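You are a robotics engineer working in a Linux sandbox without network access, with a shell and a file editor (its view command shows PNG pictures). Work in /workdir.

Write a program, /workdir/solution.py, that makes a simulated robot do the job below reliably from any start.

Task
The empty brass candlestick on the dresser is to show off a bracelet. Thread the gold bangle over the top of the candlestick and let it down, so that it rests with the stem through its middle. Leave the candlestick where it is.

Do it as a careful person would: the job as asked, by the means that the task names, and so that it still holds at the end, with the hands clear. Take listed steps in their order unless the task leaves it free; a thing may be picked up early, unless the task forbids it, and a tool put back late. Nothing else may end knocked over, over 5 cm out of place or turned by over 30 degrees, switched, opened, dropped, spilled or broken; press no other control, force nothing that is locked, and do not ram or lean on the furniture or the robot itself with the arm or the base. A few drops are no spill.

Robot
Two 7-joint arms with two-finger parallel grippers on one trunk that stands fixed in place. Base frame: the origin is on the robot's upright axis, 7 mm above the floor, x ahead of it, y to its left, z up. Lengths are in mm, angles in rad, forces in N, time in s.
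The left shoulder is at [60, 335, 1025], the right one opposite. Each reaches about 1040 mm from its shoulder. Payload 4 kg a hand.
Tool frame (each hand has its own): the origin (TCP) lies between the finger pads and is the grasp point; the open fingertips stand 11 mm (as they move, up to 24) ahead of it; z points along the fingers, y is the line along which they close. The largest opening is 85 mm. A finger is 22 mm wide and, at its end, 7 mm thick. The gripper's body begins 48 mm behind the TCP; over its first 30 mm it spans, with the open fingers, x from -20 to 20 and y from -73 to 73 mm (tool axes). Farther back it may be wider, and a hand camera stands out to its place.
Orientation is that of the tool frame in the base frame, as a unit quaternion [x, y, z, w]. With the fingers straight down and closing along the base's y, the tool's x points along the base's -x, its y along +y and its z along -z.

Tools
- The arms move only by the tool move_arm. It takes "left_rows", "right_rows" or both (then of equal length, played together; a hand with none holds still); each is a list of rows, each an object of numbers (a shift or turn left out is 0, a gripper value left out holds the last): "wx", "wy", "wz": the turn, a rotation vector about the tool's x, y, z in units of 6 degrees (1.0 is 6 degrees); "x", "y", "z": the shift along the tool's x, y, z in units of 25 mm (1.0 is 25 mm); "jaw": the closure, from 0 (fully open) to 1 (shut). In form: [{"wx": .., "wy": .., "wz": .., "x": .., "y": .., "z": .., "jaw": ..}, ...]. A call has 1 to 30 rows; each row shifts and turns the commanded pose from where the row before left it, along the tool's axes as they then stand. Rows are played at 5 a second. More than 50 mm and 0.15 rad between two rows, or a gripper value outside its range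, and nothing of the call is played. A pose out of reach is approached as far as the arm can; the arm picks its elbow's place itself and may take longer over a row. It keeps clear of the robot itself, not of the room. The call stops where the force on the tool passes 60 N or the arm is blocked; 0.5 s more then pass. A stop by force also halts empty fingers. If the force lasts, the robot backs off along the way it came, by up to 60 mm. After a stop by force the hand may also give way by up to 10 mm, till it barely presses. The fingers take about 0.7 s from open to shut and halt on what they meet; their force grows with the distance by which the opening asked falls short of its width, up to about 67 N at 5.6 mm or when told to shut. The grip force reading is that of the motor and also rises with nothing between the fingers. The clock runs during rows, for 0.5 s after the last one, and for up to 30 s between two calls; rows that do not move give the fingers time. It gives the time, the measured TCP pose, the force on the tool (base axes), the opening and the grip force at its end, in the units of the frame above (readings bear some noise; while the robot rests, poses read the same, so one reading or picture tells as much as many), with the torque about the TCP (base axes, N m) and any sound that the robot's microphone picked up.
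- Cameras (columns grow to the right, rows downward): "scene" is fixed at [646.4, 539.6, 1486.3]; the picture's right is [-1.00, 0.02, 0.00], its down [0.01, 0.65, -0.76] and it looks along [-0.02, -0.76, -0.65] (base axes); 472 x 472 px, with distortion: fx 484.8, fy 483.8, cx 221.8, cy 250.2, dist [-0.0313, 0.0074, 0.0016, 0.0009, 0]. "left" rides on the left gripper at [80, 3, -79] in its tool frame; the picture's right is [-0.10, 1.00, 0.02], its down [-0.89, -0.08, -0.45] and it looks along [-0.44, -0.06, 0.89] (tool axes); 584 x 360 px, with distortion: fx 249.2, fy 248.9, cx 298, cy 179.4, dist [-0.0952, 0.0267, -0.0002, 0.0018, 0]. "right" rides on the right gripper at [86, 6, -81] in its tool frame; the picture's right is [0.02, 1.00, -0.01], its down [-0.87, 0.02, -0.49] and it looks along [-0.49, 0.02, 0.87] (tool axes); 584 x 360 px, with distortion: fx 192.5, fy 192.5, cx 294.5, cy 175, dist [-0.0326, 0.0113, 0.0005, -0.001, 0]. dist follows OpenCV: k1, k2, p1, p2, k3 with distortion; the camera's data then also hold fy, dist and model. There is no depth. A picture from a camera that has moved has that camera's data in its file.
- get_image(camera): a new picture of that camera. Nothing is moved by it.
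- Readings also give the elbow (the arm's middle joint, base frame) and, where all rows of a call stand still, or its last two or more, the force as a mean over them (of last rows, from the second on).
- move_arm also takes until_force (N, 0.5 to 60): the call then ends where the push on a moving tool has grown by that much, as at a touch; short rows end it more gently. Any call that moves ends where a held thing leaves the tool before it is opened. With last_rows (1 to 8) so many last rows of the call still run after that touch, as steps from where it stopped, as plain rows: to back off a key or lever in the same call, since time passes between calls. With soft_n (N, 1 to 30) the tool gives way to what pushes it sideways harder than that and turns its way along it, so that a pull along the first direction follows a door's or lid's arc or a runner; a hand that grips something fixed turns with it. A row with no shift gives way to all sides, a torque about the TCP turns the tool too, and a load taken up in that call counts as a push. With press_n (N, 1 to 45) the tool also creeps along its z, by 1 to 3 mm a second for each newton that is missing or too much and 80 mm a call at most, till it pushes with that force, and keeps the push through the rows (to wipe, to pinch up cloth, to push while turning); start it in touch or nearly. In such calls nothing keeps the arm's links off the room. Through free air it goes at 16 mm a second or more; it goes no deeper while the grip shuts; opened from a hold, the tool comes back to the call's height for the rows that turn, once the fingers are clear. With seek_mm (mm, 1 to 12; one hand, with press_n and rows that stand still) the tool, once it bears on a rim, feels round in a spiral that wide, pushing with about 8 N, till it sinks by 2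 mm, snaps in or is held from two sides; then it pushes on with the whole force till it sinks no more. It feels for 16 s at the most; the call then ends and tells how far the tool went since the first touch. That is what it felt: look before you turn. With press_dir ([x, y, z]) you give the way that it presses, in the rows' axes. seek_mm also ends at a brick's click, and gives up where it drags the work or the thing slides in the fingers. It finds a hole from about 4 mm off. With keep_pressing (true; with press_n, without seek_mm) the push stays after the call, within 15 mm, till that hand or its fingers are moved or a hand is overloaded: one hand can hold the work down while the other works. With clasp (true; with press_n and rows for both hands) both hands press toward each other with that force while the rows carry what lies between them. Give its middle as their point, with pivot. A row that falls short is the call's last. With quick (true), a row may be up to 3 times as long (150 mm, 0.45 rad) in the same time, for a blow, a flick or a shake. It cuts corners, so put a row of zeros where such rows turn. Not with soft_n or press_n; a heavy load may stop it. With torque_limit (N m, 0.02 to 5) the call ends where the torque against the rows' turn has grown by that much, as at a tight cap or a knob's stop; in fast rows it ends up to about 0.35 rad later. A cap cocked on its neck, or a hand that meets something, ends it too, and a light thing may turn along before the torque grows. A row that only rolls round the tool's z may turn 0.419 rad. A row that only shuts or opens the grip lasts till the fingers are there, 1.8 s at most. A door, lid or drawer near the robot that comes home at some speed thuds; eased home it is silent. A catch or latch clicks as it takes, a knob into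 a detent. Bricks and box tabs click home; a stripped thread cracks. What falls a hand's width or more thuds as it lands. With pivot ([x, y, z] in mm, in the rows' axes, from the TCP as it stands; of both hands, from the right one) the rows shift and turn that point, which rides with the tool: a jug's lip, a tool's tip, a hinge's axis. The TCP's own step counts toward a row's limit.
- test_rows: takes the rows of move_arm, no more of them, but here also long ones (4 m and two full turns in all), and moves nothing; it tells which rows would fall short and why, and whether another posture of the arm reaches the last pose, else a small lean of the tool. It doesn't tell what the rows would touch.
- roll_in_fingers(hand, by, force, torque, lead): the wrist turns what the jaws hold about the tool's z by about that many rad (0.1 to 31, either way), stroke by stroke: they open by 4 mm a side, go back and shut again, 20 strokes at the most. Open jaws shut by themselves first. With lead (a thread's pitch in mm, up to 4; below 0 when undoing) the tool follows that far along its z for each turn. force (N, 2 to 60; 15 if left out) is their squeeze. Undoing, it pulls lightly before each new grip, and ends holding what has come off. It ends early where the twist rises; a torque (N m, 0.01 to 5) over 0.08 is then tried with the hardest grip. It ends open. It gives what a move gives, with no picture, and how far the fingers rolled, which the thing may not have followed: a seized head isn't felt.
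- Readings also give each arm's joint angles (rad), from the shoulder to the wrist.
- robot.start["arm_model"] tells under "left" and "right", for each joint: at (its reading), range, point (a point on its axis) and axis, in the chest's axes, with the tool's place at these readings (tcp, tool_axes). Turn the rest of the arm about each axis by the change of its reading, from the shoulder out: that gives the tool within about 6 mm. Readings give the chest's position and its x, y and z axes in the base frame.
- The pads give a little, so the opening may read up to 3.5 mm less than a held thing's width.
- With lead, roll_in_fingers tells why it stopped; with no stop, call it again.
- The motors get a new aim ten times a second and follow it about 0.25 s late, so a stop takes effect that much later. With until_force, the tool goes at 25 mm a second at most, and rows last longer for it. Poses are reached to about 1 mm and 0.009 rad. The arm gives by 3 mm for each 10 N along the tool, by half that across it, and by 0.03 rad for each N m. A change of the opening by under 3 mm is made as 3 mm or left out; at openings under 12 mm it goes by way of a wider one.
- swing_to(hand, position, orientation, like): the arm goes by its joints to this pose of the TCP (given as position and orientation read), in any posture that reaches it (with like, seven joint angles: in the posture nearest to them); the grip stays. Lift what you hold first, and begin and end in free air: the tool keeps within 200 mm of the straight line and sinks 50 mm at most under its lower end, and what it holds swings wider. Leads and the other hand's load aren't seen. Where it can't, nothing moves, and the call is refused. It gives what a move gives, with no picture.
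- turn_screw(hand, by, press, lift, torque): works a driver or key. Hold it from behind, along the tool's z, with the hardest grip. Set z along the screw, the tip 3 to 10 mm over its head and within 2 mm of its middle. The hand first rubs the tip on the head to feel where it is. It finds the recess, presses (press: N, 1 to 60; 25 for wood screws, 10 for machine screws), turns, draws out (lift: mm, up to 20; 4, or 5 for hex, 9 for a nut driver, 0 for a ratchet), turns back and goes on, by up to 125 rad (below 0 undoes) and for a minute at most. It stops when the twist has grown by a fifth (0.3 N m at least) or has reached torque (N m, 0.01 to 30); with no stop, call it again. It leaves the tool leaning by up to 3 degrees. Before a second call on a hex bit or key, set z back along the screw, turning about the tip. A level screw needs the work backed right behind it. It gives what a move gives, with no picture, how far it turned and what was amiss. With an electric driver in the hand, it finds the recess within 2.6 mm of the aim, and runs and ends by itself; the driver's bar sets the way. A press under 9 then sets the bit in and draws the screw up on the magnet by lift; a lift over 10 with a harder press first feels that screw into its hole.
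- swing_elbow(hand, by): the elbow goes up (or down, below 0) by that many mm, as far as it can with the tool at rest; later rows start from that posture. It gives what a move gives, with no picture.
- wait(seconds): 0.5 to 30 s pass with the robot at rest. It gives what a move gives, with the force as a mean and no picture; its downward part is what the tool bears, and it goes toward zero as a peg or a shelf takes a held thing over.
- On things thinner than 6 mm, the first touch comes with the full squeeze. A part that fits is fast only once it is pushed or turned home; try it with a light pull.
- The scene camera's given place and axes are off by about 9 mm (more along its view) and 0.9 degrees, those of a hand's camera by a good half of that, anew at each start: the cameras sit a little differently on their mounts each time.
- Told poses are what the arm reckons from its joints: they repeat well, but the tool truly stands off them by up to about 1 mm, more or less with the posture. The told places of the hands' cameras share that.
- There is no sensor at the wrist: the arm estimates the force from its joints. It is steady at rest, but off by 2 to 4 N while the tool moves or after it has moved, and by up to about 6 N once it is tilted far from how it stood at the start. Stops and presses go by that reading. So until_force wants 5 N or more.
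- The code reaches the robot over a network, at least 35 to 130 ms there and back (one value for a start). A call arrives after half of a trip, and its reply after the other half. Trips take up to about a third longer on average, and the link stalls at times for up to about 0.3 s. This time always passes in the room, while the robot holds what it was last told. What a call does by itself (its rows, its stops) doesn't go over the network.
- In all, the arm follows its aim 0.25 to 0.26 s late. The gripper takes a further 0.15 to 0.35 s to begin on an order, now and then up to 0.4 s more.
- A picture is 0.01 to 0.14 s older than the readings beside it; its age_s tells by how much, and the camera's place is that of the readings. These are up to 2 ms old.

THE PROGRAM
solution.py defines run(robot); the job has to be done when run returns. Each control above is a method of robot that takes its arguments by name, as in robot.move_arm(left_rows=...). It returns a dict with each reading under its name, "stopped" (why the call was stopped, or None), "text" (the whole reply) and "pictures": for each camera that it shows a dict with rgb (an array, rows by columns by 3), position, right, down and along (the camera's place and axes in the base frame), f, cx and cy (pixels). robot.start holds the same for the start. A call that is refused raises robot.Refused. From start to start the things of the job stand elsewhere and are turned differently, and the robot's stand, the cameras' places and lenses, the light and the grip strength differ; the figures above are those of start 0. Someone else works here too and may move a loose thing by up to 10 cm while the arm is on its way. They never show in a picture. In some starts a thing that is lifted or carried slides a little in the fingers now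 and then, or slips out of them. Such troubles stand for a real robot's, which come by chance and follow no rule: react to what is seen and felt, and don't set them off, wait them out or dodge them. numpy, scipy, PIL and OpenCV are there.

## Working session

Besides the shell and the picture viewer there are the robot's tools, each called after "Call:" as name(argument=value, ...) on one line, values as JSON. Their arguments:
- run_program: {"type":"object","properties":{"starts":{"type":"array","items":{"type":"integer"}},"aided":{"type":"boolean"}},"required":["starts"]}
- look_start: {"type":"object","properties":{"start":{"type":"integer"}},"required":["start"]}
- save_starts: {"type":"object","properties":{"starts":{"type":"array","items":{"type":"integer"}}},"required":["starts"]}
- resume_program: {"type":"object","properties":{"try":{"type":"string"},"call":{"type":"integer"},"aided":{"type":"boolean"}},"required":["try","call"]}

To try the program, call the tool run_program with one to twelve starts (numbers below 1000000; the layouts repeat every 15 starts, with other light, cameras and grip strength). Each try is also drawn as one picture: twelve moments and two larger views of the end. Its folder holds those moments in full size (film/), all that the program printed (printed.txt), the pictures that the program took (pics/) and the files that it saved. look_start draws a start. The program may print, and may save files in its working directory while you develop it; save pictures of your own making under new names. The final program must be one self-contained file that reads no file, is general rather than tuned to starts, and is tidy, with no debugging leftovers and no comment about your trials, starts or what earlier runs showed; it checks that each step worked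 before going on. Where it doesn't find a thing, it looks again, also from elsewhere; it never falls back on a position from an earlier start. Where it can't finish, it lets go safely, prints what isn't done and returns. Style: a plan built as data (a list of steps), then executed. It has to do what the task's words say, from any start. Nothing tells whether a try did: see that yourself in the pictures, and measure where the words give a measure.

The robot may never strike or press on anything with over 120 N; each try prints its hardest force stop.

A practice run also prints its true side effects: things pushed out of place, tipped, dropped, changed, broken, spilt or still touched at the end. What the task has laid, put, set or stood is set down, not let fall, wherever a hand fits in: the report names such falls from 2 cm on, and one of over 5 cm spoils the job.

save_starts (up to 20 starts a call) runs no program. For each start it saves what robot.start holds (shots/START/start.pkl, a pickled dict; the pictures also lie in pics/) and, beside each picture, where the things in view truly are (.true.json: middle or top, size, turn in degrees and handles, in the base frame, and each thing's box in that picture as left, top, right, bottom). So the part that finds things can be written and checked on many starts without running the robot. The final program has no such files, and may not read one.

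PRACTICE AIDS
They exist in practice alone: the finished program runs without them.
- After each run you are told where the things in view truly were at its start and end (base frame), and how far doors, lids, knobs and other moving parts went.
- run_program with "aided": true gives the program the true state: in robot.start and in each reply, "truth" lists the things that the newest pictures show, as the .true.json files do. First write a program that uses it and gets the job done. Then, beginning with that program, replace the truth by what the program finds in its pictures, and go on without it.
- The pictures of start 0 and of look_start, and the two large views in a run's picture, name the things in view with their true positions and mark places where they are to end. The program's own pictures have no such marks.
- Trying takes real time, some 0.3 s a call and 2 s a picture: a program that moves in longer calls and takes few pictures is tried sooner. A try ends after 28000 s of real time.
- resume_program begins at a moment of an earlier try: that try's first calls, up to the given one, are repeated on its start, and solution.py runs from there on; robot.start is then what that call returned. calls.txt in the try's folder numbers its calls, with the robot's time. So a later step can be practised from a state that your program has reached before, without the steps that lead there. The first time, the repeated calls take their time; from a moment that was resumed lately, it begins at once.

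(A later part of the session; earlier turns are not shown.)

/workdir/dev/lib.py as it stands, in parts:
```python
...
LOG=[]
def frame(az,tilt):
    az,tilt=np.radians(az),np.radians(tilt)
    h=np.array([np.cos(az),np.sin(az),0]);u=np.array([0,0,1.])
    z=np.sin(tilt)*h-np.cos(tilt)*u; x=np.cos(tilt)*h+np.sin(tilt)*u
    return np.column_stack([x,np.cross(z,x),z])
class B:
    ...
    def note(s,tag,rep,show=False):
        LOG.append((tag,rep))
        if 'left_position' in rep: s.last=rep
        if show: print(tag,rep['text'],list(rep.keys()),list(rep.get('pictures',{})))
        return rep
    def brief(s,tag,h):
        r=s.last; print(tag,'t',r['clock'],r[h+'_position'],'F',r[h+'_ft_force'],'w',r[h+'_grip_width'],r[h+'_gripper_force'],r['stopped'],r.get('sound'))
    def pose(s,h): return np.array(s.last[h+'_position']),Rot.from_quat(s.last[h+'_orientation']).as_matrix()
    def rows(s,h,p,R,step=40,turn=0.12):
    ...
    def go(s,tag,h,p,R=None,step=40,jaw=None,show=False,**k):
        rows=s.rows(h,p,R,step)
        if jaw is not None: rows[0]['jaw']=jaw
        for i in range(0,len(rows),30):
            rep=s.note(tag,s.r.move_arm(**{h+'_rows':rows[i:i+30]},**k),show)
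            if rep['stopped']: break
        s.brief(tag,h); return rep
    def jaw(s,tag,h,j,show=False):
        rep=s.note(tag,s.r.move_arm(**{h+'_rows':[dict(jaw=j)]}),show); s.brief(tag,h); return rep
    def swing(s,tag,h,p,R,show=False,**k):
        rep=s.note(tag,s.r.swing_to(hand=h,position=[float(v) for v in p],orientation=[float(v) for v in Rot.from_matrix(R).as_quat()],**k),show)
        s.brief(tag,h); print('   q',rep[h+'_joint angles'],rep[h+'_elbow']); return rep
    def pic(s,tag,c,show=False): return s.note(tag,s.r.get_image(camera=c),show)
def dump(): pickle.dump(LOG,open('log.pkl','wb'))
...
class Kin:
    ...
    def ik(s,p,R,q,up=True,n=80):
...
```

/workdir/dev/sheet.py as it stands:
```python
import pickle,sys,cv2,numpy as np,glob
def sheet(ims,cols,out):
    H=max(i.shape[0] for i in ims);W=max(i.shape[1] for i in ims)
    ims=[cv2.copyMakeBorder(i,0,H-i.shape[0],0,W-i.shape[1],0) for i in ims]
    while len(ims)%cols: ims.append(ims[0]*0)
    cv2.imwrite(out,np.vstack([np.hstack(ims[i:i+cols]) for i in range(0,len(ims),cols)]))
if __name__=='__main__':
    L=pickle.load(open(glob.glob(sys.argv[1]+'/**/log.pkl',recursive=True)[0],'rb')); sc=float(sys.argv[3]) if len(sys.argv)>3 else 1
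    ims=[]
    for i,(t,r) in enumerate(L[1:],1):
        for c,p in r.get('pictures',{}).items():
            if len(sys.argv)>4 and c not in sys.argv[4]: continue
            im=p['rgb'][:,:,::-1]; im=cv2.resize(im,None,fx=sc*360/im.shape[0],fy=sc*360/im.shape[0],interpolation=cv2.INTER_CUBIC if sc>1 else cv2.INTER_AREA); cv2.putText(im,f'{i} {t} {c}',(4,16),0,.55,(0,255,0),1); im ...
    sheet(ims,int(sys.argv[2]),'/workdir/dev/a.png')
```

View /workdir/dev/a.png

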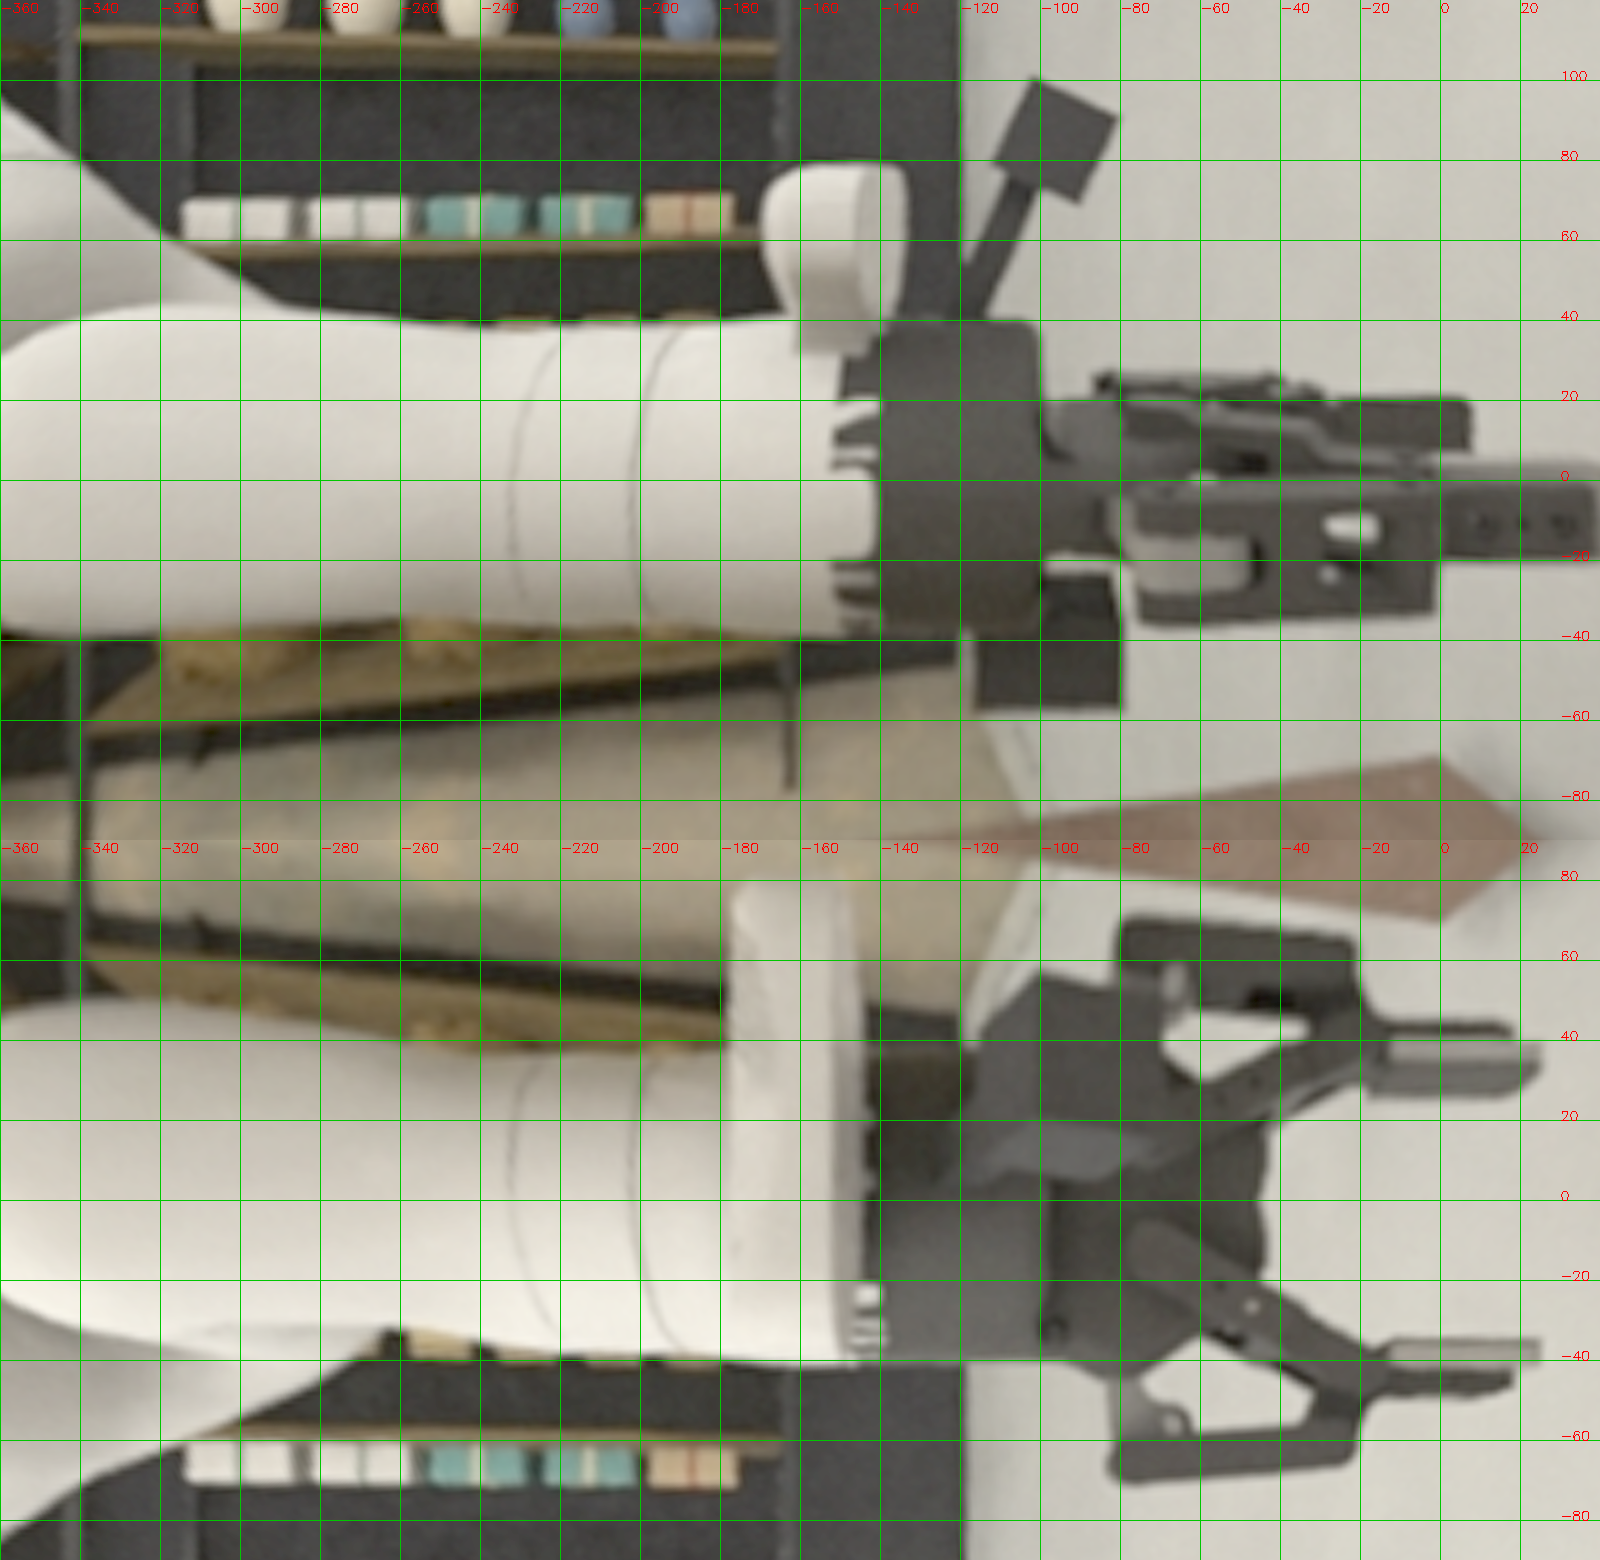

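```bash
cd /workdir; cat > dev/e2.py <<'E'
def tip(w): return 11+np.sqrt(57.5**2-(w/2-5.5)**2)-44
def jw(w): return float(np.clip(1-w/85.3,0,1))
CH={(850,5):('right',60,25),(965,37):('right',20,48),(812,70):('left',0,-10),(684,-304):('right',20,0),(907,-224):('right',20,0),(732,-63):('right',20,20),(801,111):('right',30,30),(656,-285):('right',20,0),(939,-72):('right',25,35),(656,-358):('right',10,10),(948,-144):('right',20,10),(981,-10):('right',20,20),(650,-47):('left',-20,-10),(896,-281):('right',10,15),(822,-289):('right',20,0)}
def run(robot):
    b=B(robot); up=np.array([0,0,1.])
    def sw(t,h,p,R):
        q,e,P=Kin(robot.start,h).ik(np.array(p),R,[0,0.3,0,1.6,0,0.3,0]); print('plan',q.round(2),e)
        return b.swing(t,h,p,R,like=[float(v) for v in q])
    def truth(n):
        T={t['name']:t for t in b.pic('truth','scene')['truth']}
        for _,r in LOG[::-1]:
            for t in r.get('truth',[]): T.setdefault(t['name'],t)
        print(T[n]); return T[n]
    def both(tag,x,y,z,az,tilt):
        l=b.rows('left',[x,y,z],frame(-az,tilt)); r=b.rows('right',[x,-y,z],frame(az,tilt)); n=max(len(l),len(r))
        b.note(tag,robot.move_arm(left_rows=l+[{}]*(n-len(l)),right_rows=r+[{}]*(n-len(r)))); b.brief(tag,'left'); b.brief(tag,'right'); print(b.last['left_joint angles'],b.last['right_joint angles'])
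    try:
        sw('a','left',[560,330,1380],frame(0,45)); sw('a','right',[560,-330,1380],frame(0,45))
        for i,v in enumerate([None,(560,130,1380,0,40),(760,130,1370,5,35),(760,380,1370,0,35)]):
            if v: both('sv',*v)
            b.pic('sv','left'); b.pic('sv','right')
        both('back',500,400,1350,0,50)
        C=truth('candlestick'); c=np.array(C['centre'])
        h,a1,a2=CH[min(CH,key=lambda k:np.hypot(*(c[:2]-k)))]
        G=truth('bangle bracelet'); g=np.array(G['centre']); D=G['size'][0]; z0=G['foot_top_z'][0]
        R=frame(a1,60); fw=np.array([np.cos(np.radians(a1)),np.sin(np.radians(a1)),0])
        off=np.array([-11,0,tip(D)])+R.T@(2.8*up-1.5*fw)
        b.go('high',h,g-R@off+300*up-60*fw,R); b.pic('high',h)
        b.go('mid',h,g-R@off+130*up-60*fw,R); b.pic('mid',h)
        g=np.array(truth('bangle bracelet')['centre'])
        w=min(85,D+16)
        b.go('low',h,g-R@off+35*up-25*fw,R,jaw=jw(w)); b.pic('low',h)
        g=np.array(truth('bangle bracelet')['centre'])
        b.go('low2',h,g-R@off+10*up,R); b.pic('low2',h)
        b.go('touch',h,g-R@off-8*up,R,step=1.5,until_force=5,show=True); b.pic('touch',h)
        p,_=b.pose(h); p=np.r_[(g-R@off)[:2],p[2]+(tip(D)-tip(w))*0.5]
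        b.go('ease',h,p,R)
        b.jaw('grip',h,jw(D-8)); b.pic('grip',h)
        b.go('lift',h,p+30*up,R,step=10); b.pic('lift',h); truth('bangle bracelet')
        top=C['foot_top_z'][1]
        b.go('lift',h,p+(top-z0+90)*up,R,step=30)
        R=frame(a2,60); fw=np.array([np.cos(np.radians(a2)),np.sin(np.radians(a2)),0])
        c=np.r_[truth('candlestick')['centre'][:2],top]
        b.go('over1',h,c-R@off+90*up-90*fw,R,step=30); b.pic('over1',h)
        b.go('over2',h,c-R@off+30*up-70*fw,R,step=30); b.pic('over2',h)
        c=np.r_[truth('candlestick')['centre'][:2],top]
        b.go('over',h,c-R@off+25*up,R,step=30); b.pic('over',h); truth('bangle bracelet')
        b.go('in',h,c-R@off-20*up,R,step=10); b.pic('in',h)
        b.go('down',h,np.r_[c[:2],z0+35]-R@off,R,step=15); b.pic('down',h)
        b.go('set',h,np.r_[c[:2],z0+4]-R@off,R,step=2,until_force=5); b.pic('set',h); truth('bangle bracelet')
        b.jaw('open',h,0); b.pic('open',h)
        p,_=b.pose(h)
        b.go('out',h,p-70*fw+40*up,R,step=15); b.pic('out',h)
        b.go('out',h,p-70*fw+300*up,R); b.pic('out',h); truth('bangle bracelet')
    finally: dump()
E
cat dev/lib.py dev/e2.py > solution.py
```

```text
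(no output)
```

Call:
run_program(starts=[10], aided=true)

```text
start 10: the program ran to its end; ended at 65 s after 58 calls; force stops 0; side effects: none; picture: runs/004_start10/film.png
truly, at the start (base frame, mm): bangle bracelet middle [746.0, -5.0, 860.0], turned -6.0 degrees; candlestick middle [948.0, -144.0, 958.0], turned -99.0 degrees
truly, at the end (base frame, mm): bangle bracelet middle [949.0, -145.0, 870.0], turned -16.0 degrees; candlestick middle [948.0, -144.0, 958.0], turned -99.0 degrees
truly, parts that move: top left far dresser drawer slides from 0 (shut) to 367 (open) mm: 0 at the start, 0 to 0 on the way, 0 at the end; top right far dresser drawer slides from 0 (shut) to 367 (open) mm: 0 at the start, 0 to 0 on the way, 0 at the end
t_orientation', 'right_ft_force', 'right_torque', 'right_grip_width', 'right_gripper_force', 'right_joint angles', 'right_elbow', "right joints allow a turn about the tool's z of", 'chest position', 'chest axes', 'stopped in row 13 (right hand)', 'truth', 'pictures'] []
touch t 39.3 [738.7, -7.9, 871.6] F [0.2, 0.6, 1.6] w 85.1 0.2 stopped in row 13 (right hand): the force on the tool changed by as much as was asked; the commanded pose now lies on the row's line, as far along as the tool got None
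ease t 40.6 [738.3, -7.1, 874.6] F [0.3, 0.4, 1.5] w 84.0 0.2 None None
grip t 42.9 [738.4, -7.1, 874.8] F [0.4, 0.1, 2.8] w 68.3 92.9 None None
lift t 44.1 [738.6, -8.1, 904.0] F [-0.7, -1.6, 0.5] w 68.3 92.7 None None
{'name': 'bangle bracelet', 'centre': [746.0, -6.0, 889.0], 'size': [68.0, 6.0, 68.0], 'yaw': -6.0, 'tilt': 89, 'foot_top_z': [886.0, 893.0]}
lift t 46.7 [739.2, -8.7, 1165.1] F [0.2, 0.6, -0.3] w 68.3 92.7 None None
{'name': 'candlestick', 'centre': [948.0, -144.0, 958.0], 'size': [76.0, 76.0, 201.0], 'yaw': -99.0, 'tilt': 0, 'foot_top_z': [857.0, 1058.0]}
over1 t 48.7 [852.7, -160.0, 1163.6] F [1.2, -0.6, -0.3] w 68.3 92.3 None None
over2 t 50.1 [871.4, -157.8, 1103.8] F [0.0, 0.2, 0.5] w 68.3 92.6 None None
{'name': 'candlestick', 'centre': [948.0, -144.0, 958.0], 'size': [76.0, 76.0, 201.0], 'yaw': -99.0, 'tilt': 0, 'foot_top_z': [857.0, 1058.0]}
over t 51.4 [940.6, -145.7, 1097.0] F [1.1, 0.9, 0.9] w 68.3 92.9 None None
{'name': 'bangle bracelet', 'centre': [949.0, -145.0, 1083.0], 'size': [68.0, 6.0, 68.0], 'yaw': -16.0, 'tilt': 90, 'foot_top_z': [1080.0, 1087.0]}
in t 53.1 [940.2, -145.2, 1053.7] F [1.7, -0.8, 2.1] w 68.3 92.1 None None
down t 56.0 [940.2, -145.7, 906.9] F [-0.3, -0.9, 1.6] w 68.3 92.7 None None
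set t 59.7 [940.7, -145.9, 885.2] F [1.2, 0.3, 1.6] w 68.3 92.4 stopped in row 15 (right hand): the force on the tool changed by as much as was asked; the commanded pose now lies on the row's line, as far along as the tool got None
{'name': 'bangle bracelet', 'centre': [949.0, -145.0, 871.0], 'size': [68.0, 6.0, 68.0], 'yaw': -16.0, 'tilt': 90, 'foot_top_z': [867.0, 874.0]}
open t 61.0 [940.6, -145.9, 884.9] F [0.9, 0.7, 1.2] w 85.1 0.0 None None
out t 62.8 [871.5, -157.6, 925.8] F [1.0, 1.0, 2.7] w 85.1 0.1 None None
out t 64.9 [872.4, -157.4, 1184.0] F [0.2, 0.8, 1.1] w 85.1 0.1 None None
{'name': 'bangle bracelet', 'centre': [949.0, -145.0, 870.0], 'size': [68.0, 6.0, 68.0], 'yaw': -16.0, 'tilt': 90, 'foot_top_z': [867.0, 873.0]}
```

```bash
cd /workdir; d=$(ls -d runs/* | tail -1); cut -c1-200 $d/printed.txt; python3 dev/sheet.py $d 4 0.8 left,right
```

```text
plan [-0.09  0.02 -0.09  1.04  0.    1.3   0.  ] 1.1628143940984543e-15
a t 7.8 [560.3, 330.5, 1379.8] F [-0.3, -0.8, -0.2] w 85.1 0.2 None None
   q [0.11, 0.01, 0.122, 1.052, -0.01, 1.292, 0.01] [65.9, 335.0, 1445.9]
plan [-0.09  0.02 -0.09  1.04 -0.    1.3   0.  ] 1.0824992496465882e-15
a t 16.1 [560.1, -329.8, 1379.8] F [0.6, -0.2, 1.4] w 85.1 0.0 None None
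   q [0.26, 0.01, 0.271, 1.051, -0.009, 1.299, 0.012] [66.9, -333.9, 1446.0]
sv t 18.8 [560.7, 130.7, 1381.3] F [-1.3, 0.8, 0.3] w 85.1 0.0 None None
sv t 18.8 [560.2, -130.0, 1380.6] F [0.5, -1.4, 0.8] w 85.1 0.1 None None
[0.534, 0.262, -0.087, 0.674, 0.403, 1.595, -0.475] [0.616, 0.255, 0.061, 0.686, 0.332, 1.581, -0.457]
sv t 21.9 [639.6, 129.3, 1373.9] F [-0.6, 1.0, 0.7] w 85.1 0.1 None None
sv t 21.9 [638.9, -130.6, 1375.8] F [0.5, -1.0, -0.9] w 85.1 0.0 None None
[0.457, 0.599, -0.038, 0.079, 0.302, 1.834, -0.272] [0.463, 0.609, 0.072, 0.045, 0.201, 1.854, -0.265]
sv t 25.5 [663.4, 183.4, 1372.4] F [0.0, 0.3, 0.3] w 85.1 0.1 None None
sv t 25.5 [663.5, -184.3, 1372.7] F [-0.4, 2.8, 0.6] w 85.1 0.0 None None
[0.332, 0.62, 0.145, 0.031, 0.051, 1.845, -0.185] [0.333, 0.618, 0.283, 0.03, -0.086, 1.848, -0.176]
back t 29.2 [501.3, 400.1, 1348.6] F [-1.1, -0.4, 0.8] w 85.1 0.0 None None
back t 29.2 [499.2, -399.0, 1349.0] F [0.3, 0.4, 1.9] w 85.1 0.0 None None
[0.159, -0.211, 0.339, 1.408, -0.103, 1.08, 0.216] [0.353, -0.239, 0.45, 1.415, -0.002, 1.077, 0.131]
{'name': 'candlestick', 'centre': [948.0, -144.0, 958.0], 'size': [76.0, 76.0, 201.0], 'yaw': -99.0, 'tilt': 0, 'foot_top_z': [857.0, 1058.0]}
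{'name': 'bangle bracelet', 'centre': [746.0, -5.0, 860.0], 'size': [68.0, 6.0, 68.0], 'yaw': -6.0, 'tilt': 90, 'foot_top_z': [857.0, 863.0]}
high t 32.3 [682.9, -27.7, 1177.6] F [0.3, -0.9, -0.3] w 85.1 0.1 None None
mid t 33.9 [682.1, -27.6, 1004.1] F [-0.9, 0.5, 1.4] w 85.1 0.0 None None
{'name': 'bangle bracelet', 'centre': [746.0, -5.0, 860.0], 'size': [68.0, 6.0, 68.0], 'yaw': -6.0, 'tilt': 90, 'foot_top_z': [857.0, 863.0]}
low t 35.2 [714.7, -16.6, 909.8] F [0.4, 1.8, 2.1] w 85.1 0.1 None None
{'name': 'bangle bracelet', 'centre': [746.0, -5.0, 860.0], 'size': [68.0, 6.0, 68.0], 'yaw': -6.0, 'tilt': 90, 'foot_top_z': [857.0, 863.0]}
low2 t 36.1 [738.5, -7.5, 885.8] F [1.7, 0.5, 1.4] w 85.1 0.0 None None
touch clock: 39.3
left_position: [501.2, 400.1, 1348.6]
left_orientation: [0.907, -0.001, 0.421, 0.002]
left_ft_force: [-0.9, 0.9, 0.2]
left_torque: [-0.01, -0.04, 0.02]
left_grip_width: 85.1
left_gripper_force: 0.0
left_joint angles: [0.159, -0.213, 0.34, 1.408, -0.103, 1.08, 0.216]
left_elbow: [-25.0, 349.1, 1437.0]
right_position: [738.7, -7.9, 871.6]
right_orientation: [0.853, 0.151, 0.493, -0.086]
right_ft_force: [0.2, 0.6, 1.6]
right_torque: [-0.15, -0.08, 0.14]
right_grip_width: 85.1
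right_gripper_force: 0.2
right_joint angles: [0.831, 0.93, 0.541, 1.74, 0.206, -0.501, -0.616]
right_elbow: [293.2, -84.0, 1273.8]
right joints allow a turn about the tool's z of: [5.76, -5.934]
chest position: [0.1, 0.1, 1024.7]
chest axes: [[1.0, 0.0, 0.0], [0.0, 1.0, 0.0], [0.0, 0.0, 1.0]]
stopped in row 13 (right hand): the force on the tool changed by as much as was asked; the commanded pose now lies on the row's line, as far along as the tool got ['stopped', 'text', 'clock', 'left_po
touch t 39.3 [738.7, -7.9, 871.6] F [0.2, 0.6, 1.6] w 85.1 0.2 stopped in row 13 (right hand): the force on the tool changed by as much as was asked; the commanded pose now lies on the row's line, as 
ease t 40.6 [738.3, -7.1, 874.6] F [0.3, 0.4, 1.5] w 84.0 0.2 None None
grip t 42.9 [738.4, -7.1, 874.8] F [0.4, 0.1, 2.8] w 68.3 92.9 None None
lift t 44.1 [738.6, -8.1, 904.0] F [-0.7, -1.6, 0.5] w 68.3 92.7 None None
{'name': 'bangle bracelet', 'centre': [746.0, -6.0, 889.0], 'size': [68.0, 6.0, 68.0], 'yaw': -6.0, 'tilt': 89, 'foot_top_z': [886.0, 893.0]}
lift t 46.7 [739.2, -8.7, 1165.1] F [0.2, 0.6, -0.3] w 68.3 92.7 None None
{'name': 'candlestick', 'centre': [948.0, -144.0, 958.0], 'size': [76.0, 76.0, 201.0], 'yaw': -99.0, 'tilt': 0, 'foot_top_z': [857.0, 1058.0]}
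over1 t 48.7 [852.7, -160.0, 1163.6] F [1.2, -0.6, -0.3] w 68.3 92.3 None None
over2 t 50.1 [871.4, -157.8, 1103.8] F [0.0, 0.2, 0.5] w 68.3 92.6 None None
{'name': 'candlestick', 'centre': [948.0, -144.0, 958.0], 'size': [76.0, 76.0, 201.0], 'yaw': -99.0, 'tilt': 0, 'foot_top_z': [857.0, 1058.0]}
over t 51.4 [940.6, -145.7, 1097.0] F [1.1, 0.9, 0.9] w 68.3 92.9 None None
{'name': 'bangle bracelet', 'centre': [949.0, -145.0, 1083.0], 'size': [68.0, 6.0, 68.0], 'yaw': -16.0, 'tilt': 90, 'foot_top_z': [1080.0, 1087.0]}
in t 53.1 [940.2, -145.2, 1053.7] F [1.7, -0.8, 2.1] w 68.3 92.1 None None
down t 56.0 [940.2, -145.7, 906.9] F [-0.3, -0.9, 1.6] w 68.3 92.7 None None
set t 59.7 [940.7, -145.9, 885.2] F [1.2, 0.3, 1.6] w 68.3 92.4 stopped in row 15 (right hand): the force on the tool changed by as much as was asked; the commanded pose now lies on the row's line, as
{'name': 'bangle bracelet', 'centre': [949.0, -145.0, 871.0], 'size': [68.0, 6.0, 68.0], 'yaw': -16.0, 'tilt': 90, 'foot_top_z': [867.0, 874.0]}
open t 61.0 [940.6, -145.9, 884.9] F [0.9, 0.7, 1.2] w 85.1 0.0 None None
out t 62.8 [871.5, -157.6, 925.8] F [1.0, 1.0, 2.7] w 85.1 0.1 None None
out t 64.9 [872.4, -157.4, 1184.0] F [0.2, 0.8, 1.1] w 85.1 0.1 None None
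{'name': 'bangle bracelet', 'centre': [949.0, -145.0, 870.0], 'size': [68.0, 6.0, 68.0], 'yaw': -16.0, 'tilt': 90, 'foot_top_z': [867.0, 873.0]}
```

View /workdir/dev/a.png

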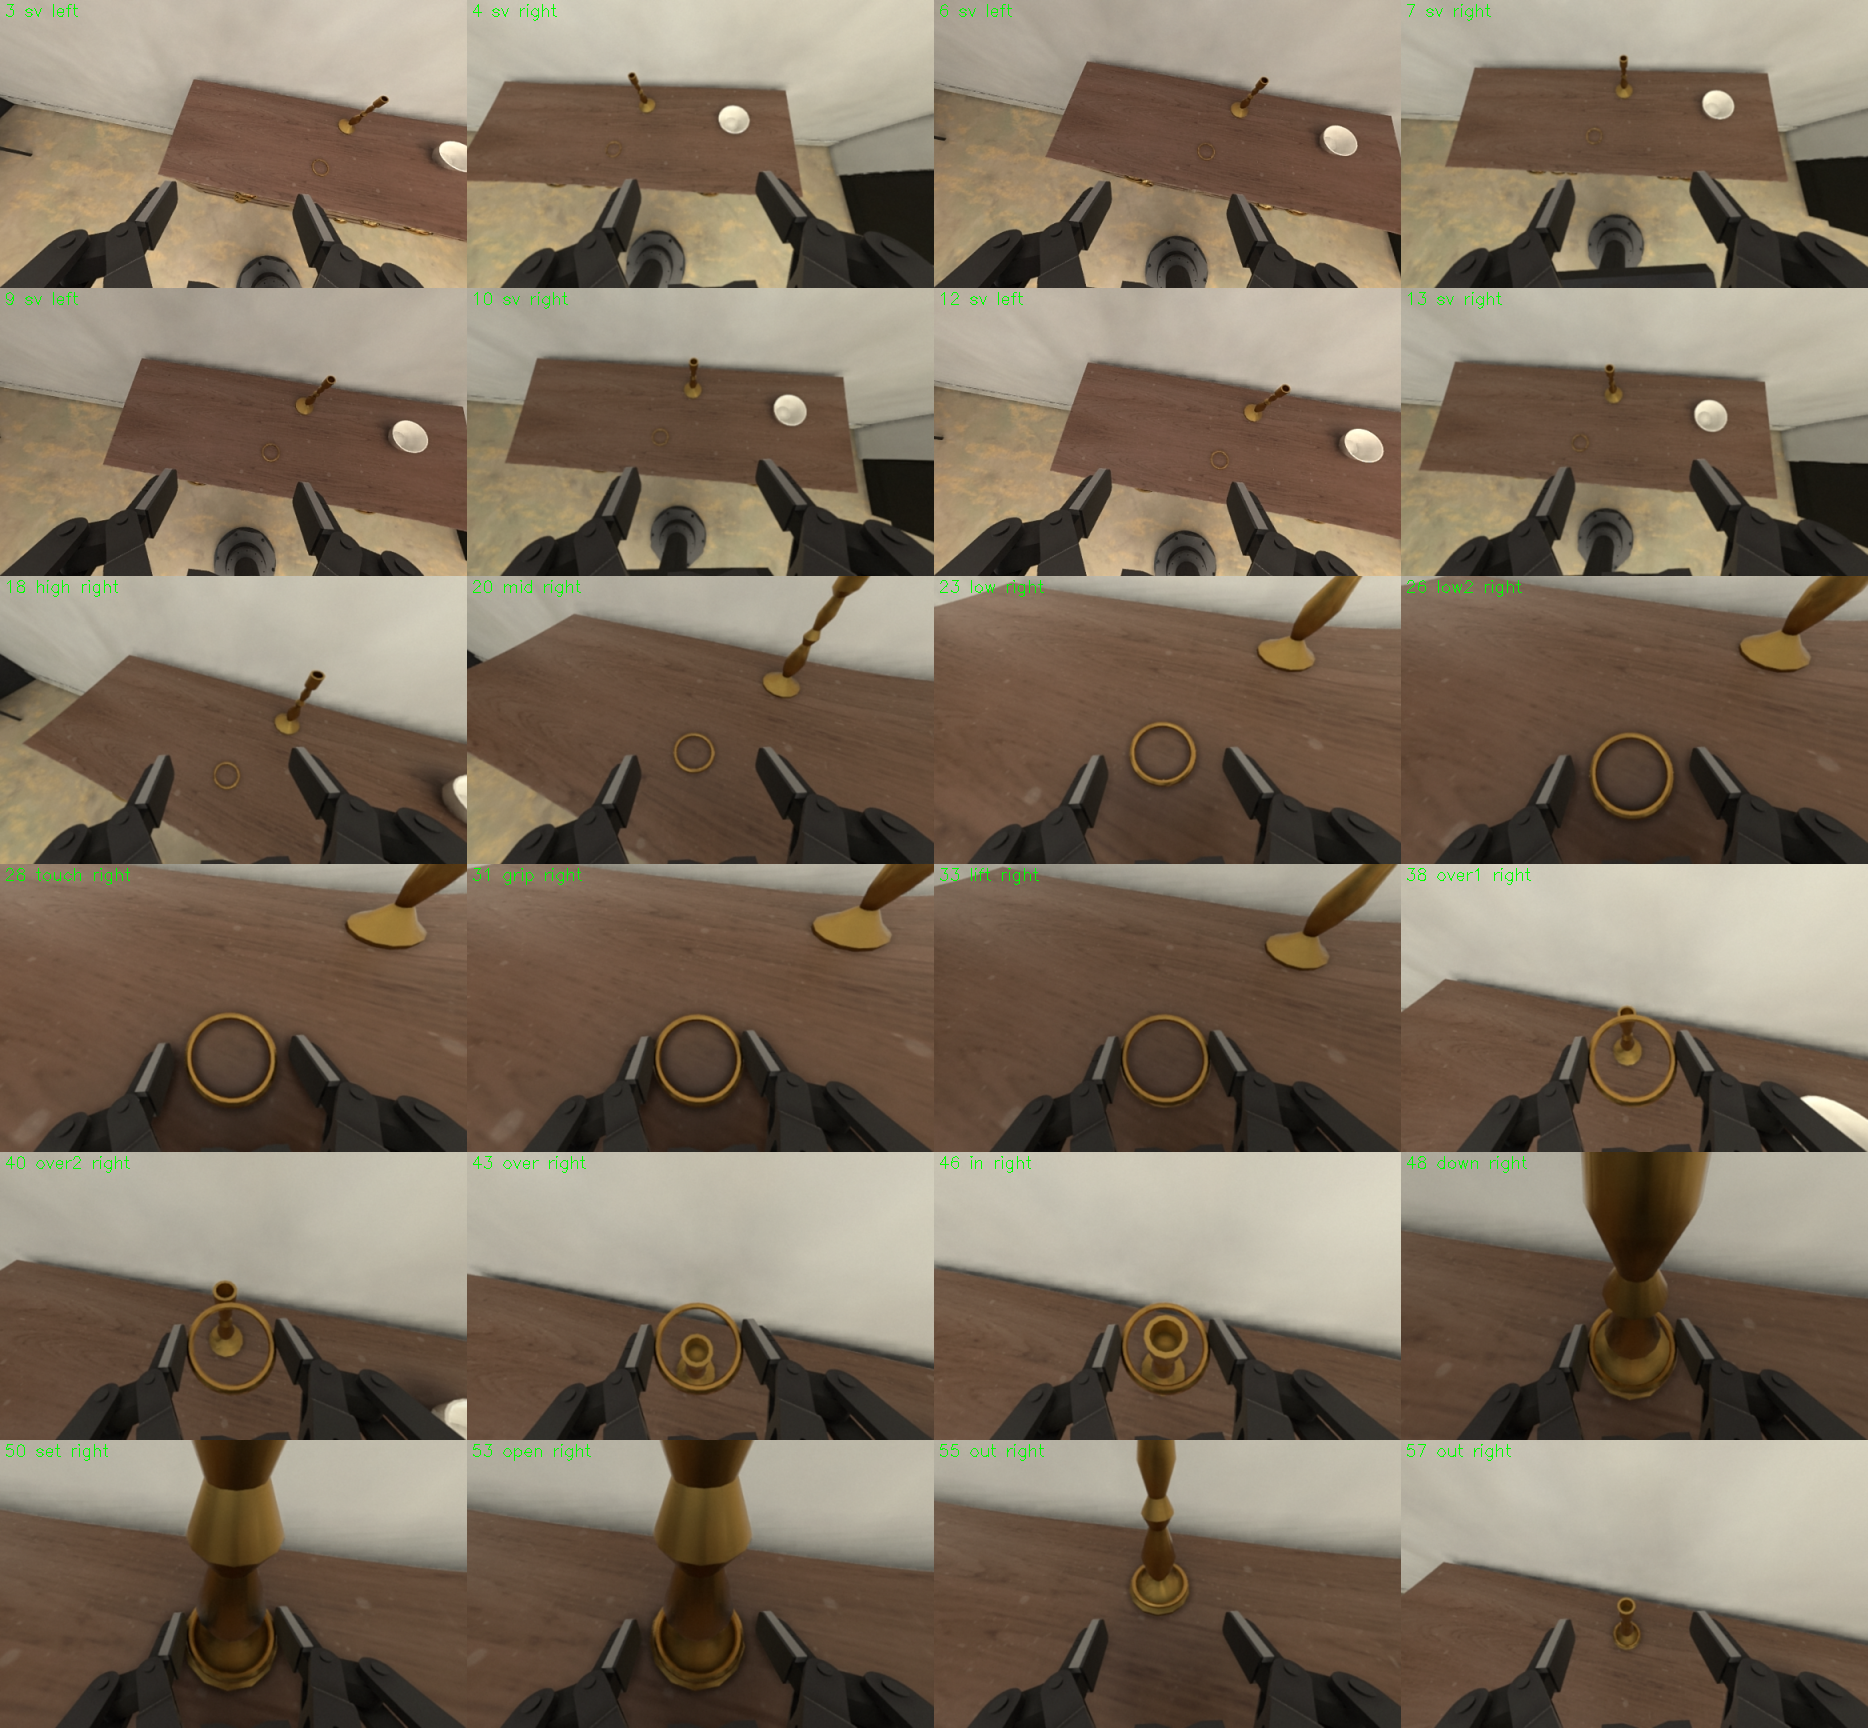

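```bash
cd /workdir; python3 - <<'E'
s=open('dev/e2.py').read()
s=s.replace("('right',60,25)","('right',10,10)")
s=s.replace("T={t['name']:t for t in b.pic('truth','scene')['truth']}","T={}")
s=s.replace("sw('a','left',[560,330,1380],frame(0,45)); sw('a','right',[560,-330,1380],frame(0,45))","Z=truth('bangle bracelet')['foot_top_z'][0]+470\n        sw('a','left',[500,420,1300],frame(-10,50)); sw('a','right',[500,-420,1300],frame(10,50))")
s=s.replace("[None,(560,130,1380,0,40),(760,130,1370,5,35),(760,380,1370,0,35)]","[None,(500,130,1300,0,50),(740,130,Z,5,48),(740,450,Z,0,48)]")
s=s.replace("both('back',500,400,1350,0,50)","both('back',480,450,1300,0,50)")
s=s.replace(",show=True","")
s=s.replace("b.pic('low2',h)","pass").replace("b.pic('open',h)","pass").replace("b.pic('grip',h)","pass")
s=s.replace("print(T[n]); return","print('   ',n,T[n]['centre'],T[n]['tilt']); return")
open('dev/e2.py','w').write(s)
s=open('dev/lib.py').read()
s=s.replace("r['stopped'],r.get('sound'))","(r['stopped'] or '')[:90],[(k,v) for k,v in r.items() if 'sound' in k or 'hear' in k])")
open('dev/lib.py','w').write(s)
E
cat dev/lib.py dev/e2.py > solution.py
```

```text
(no output)
```

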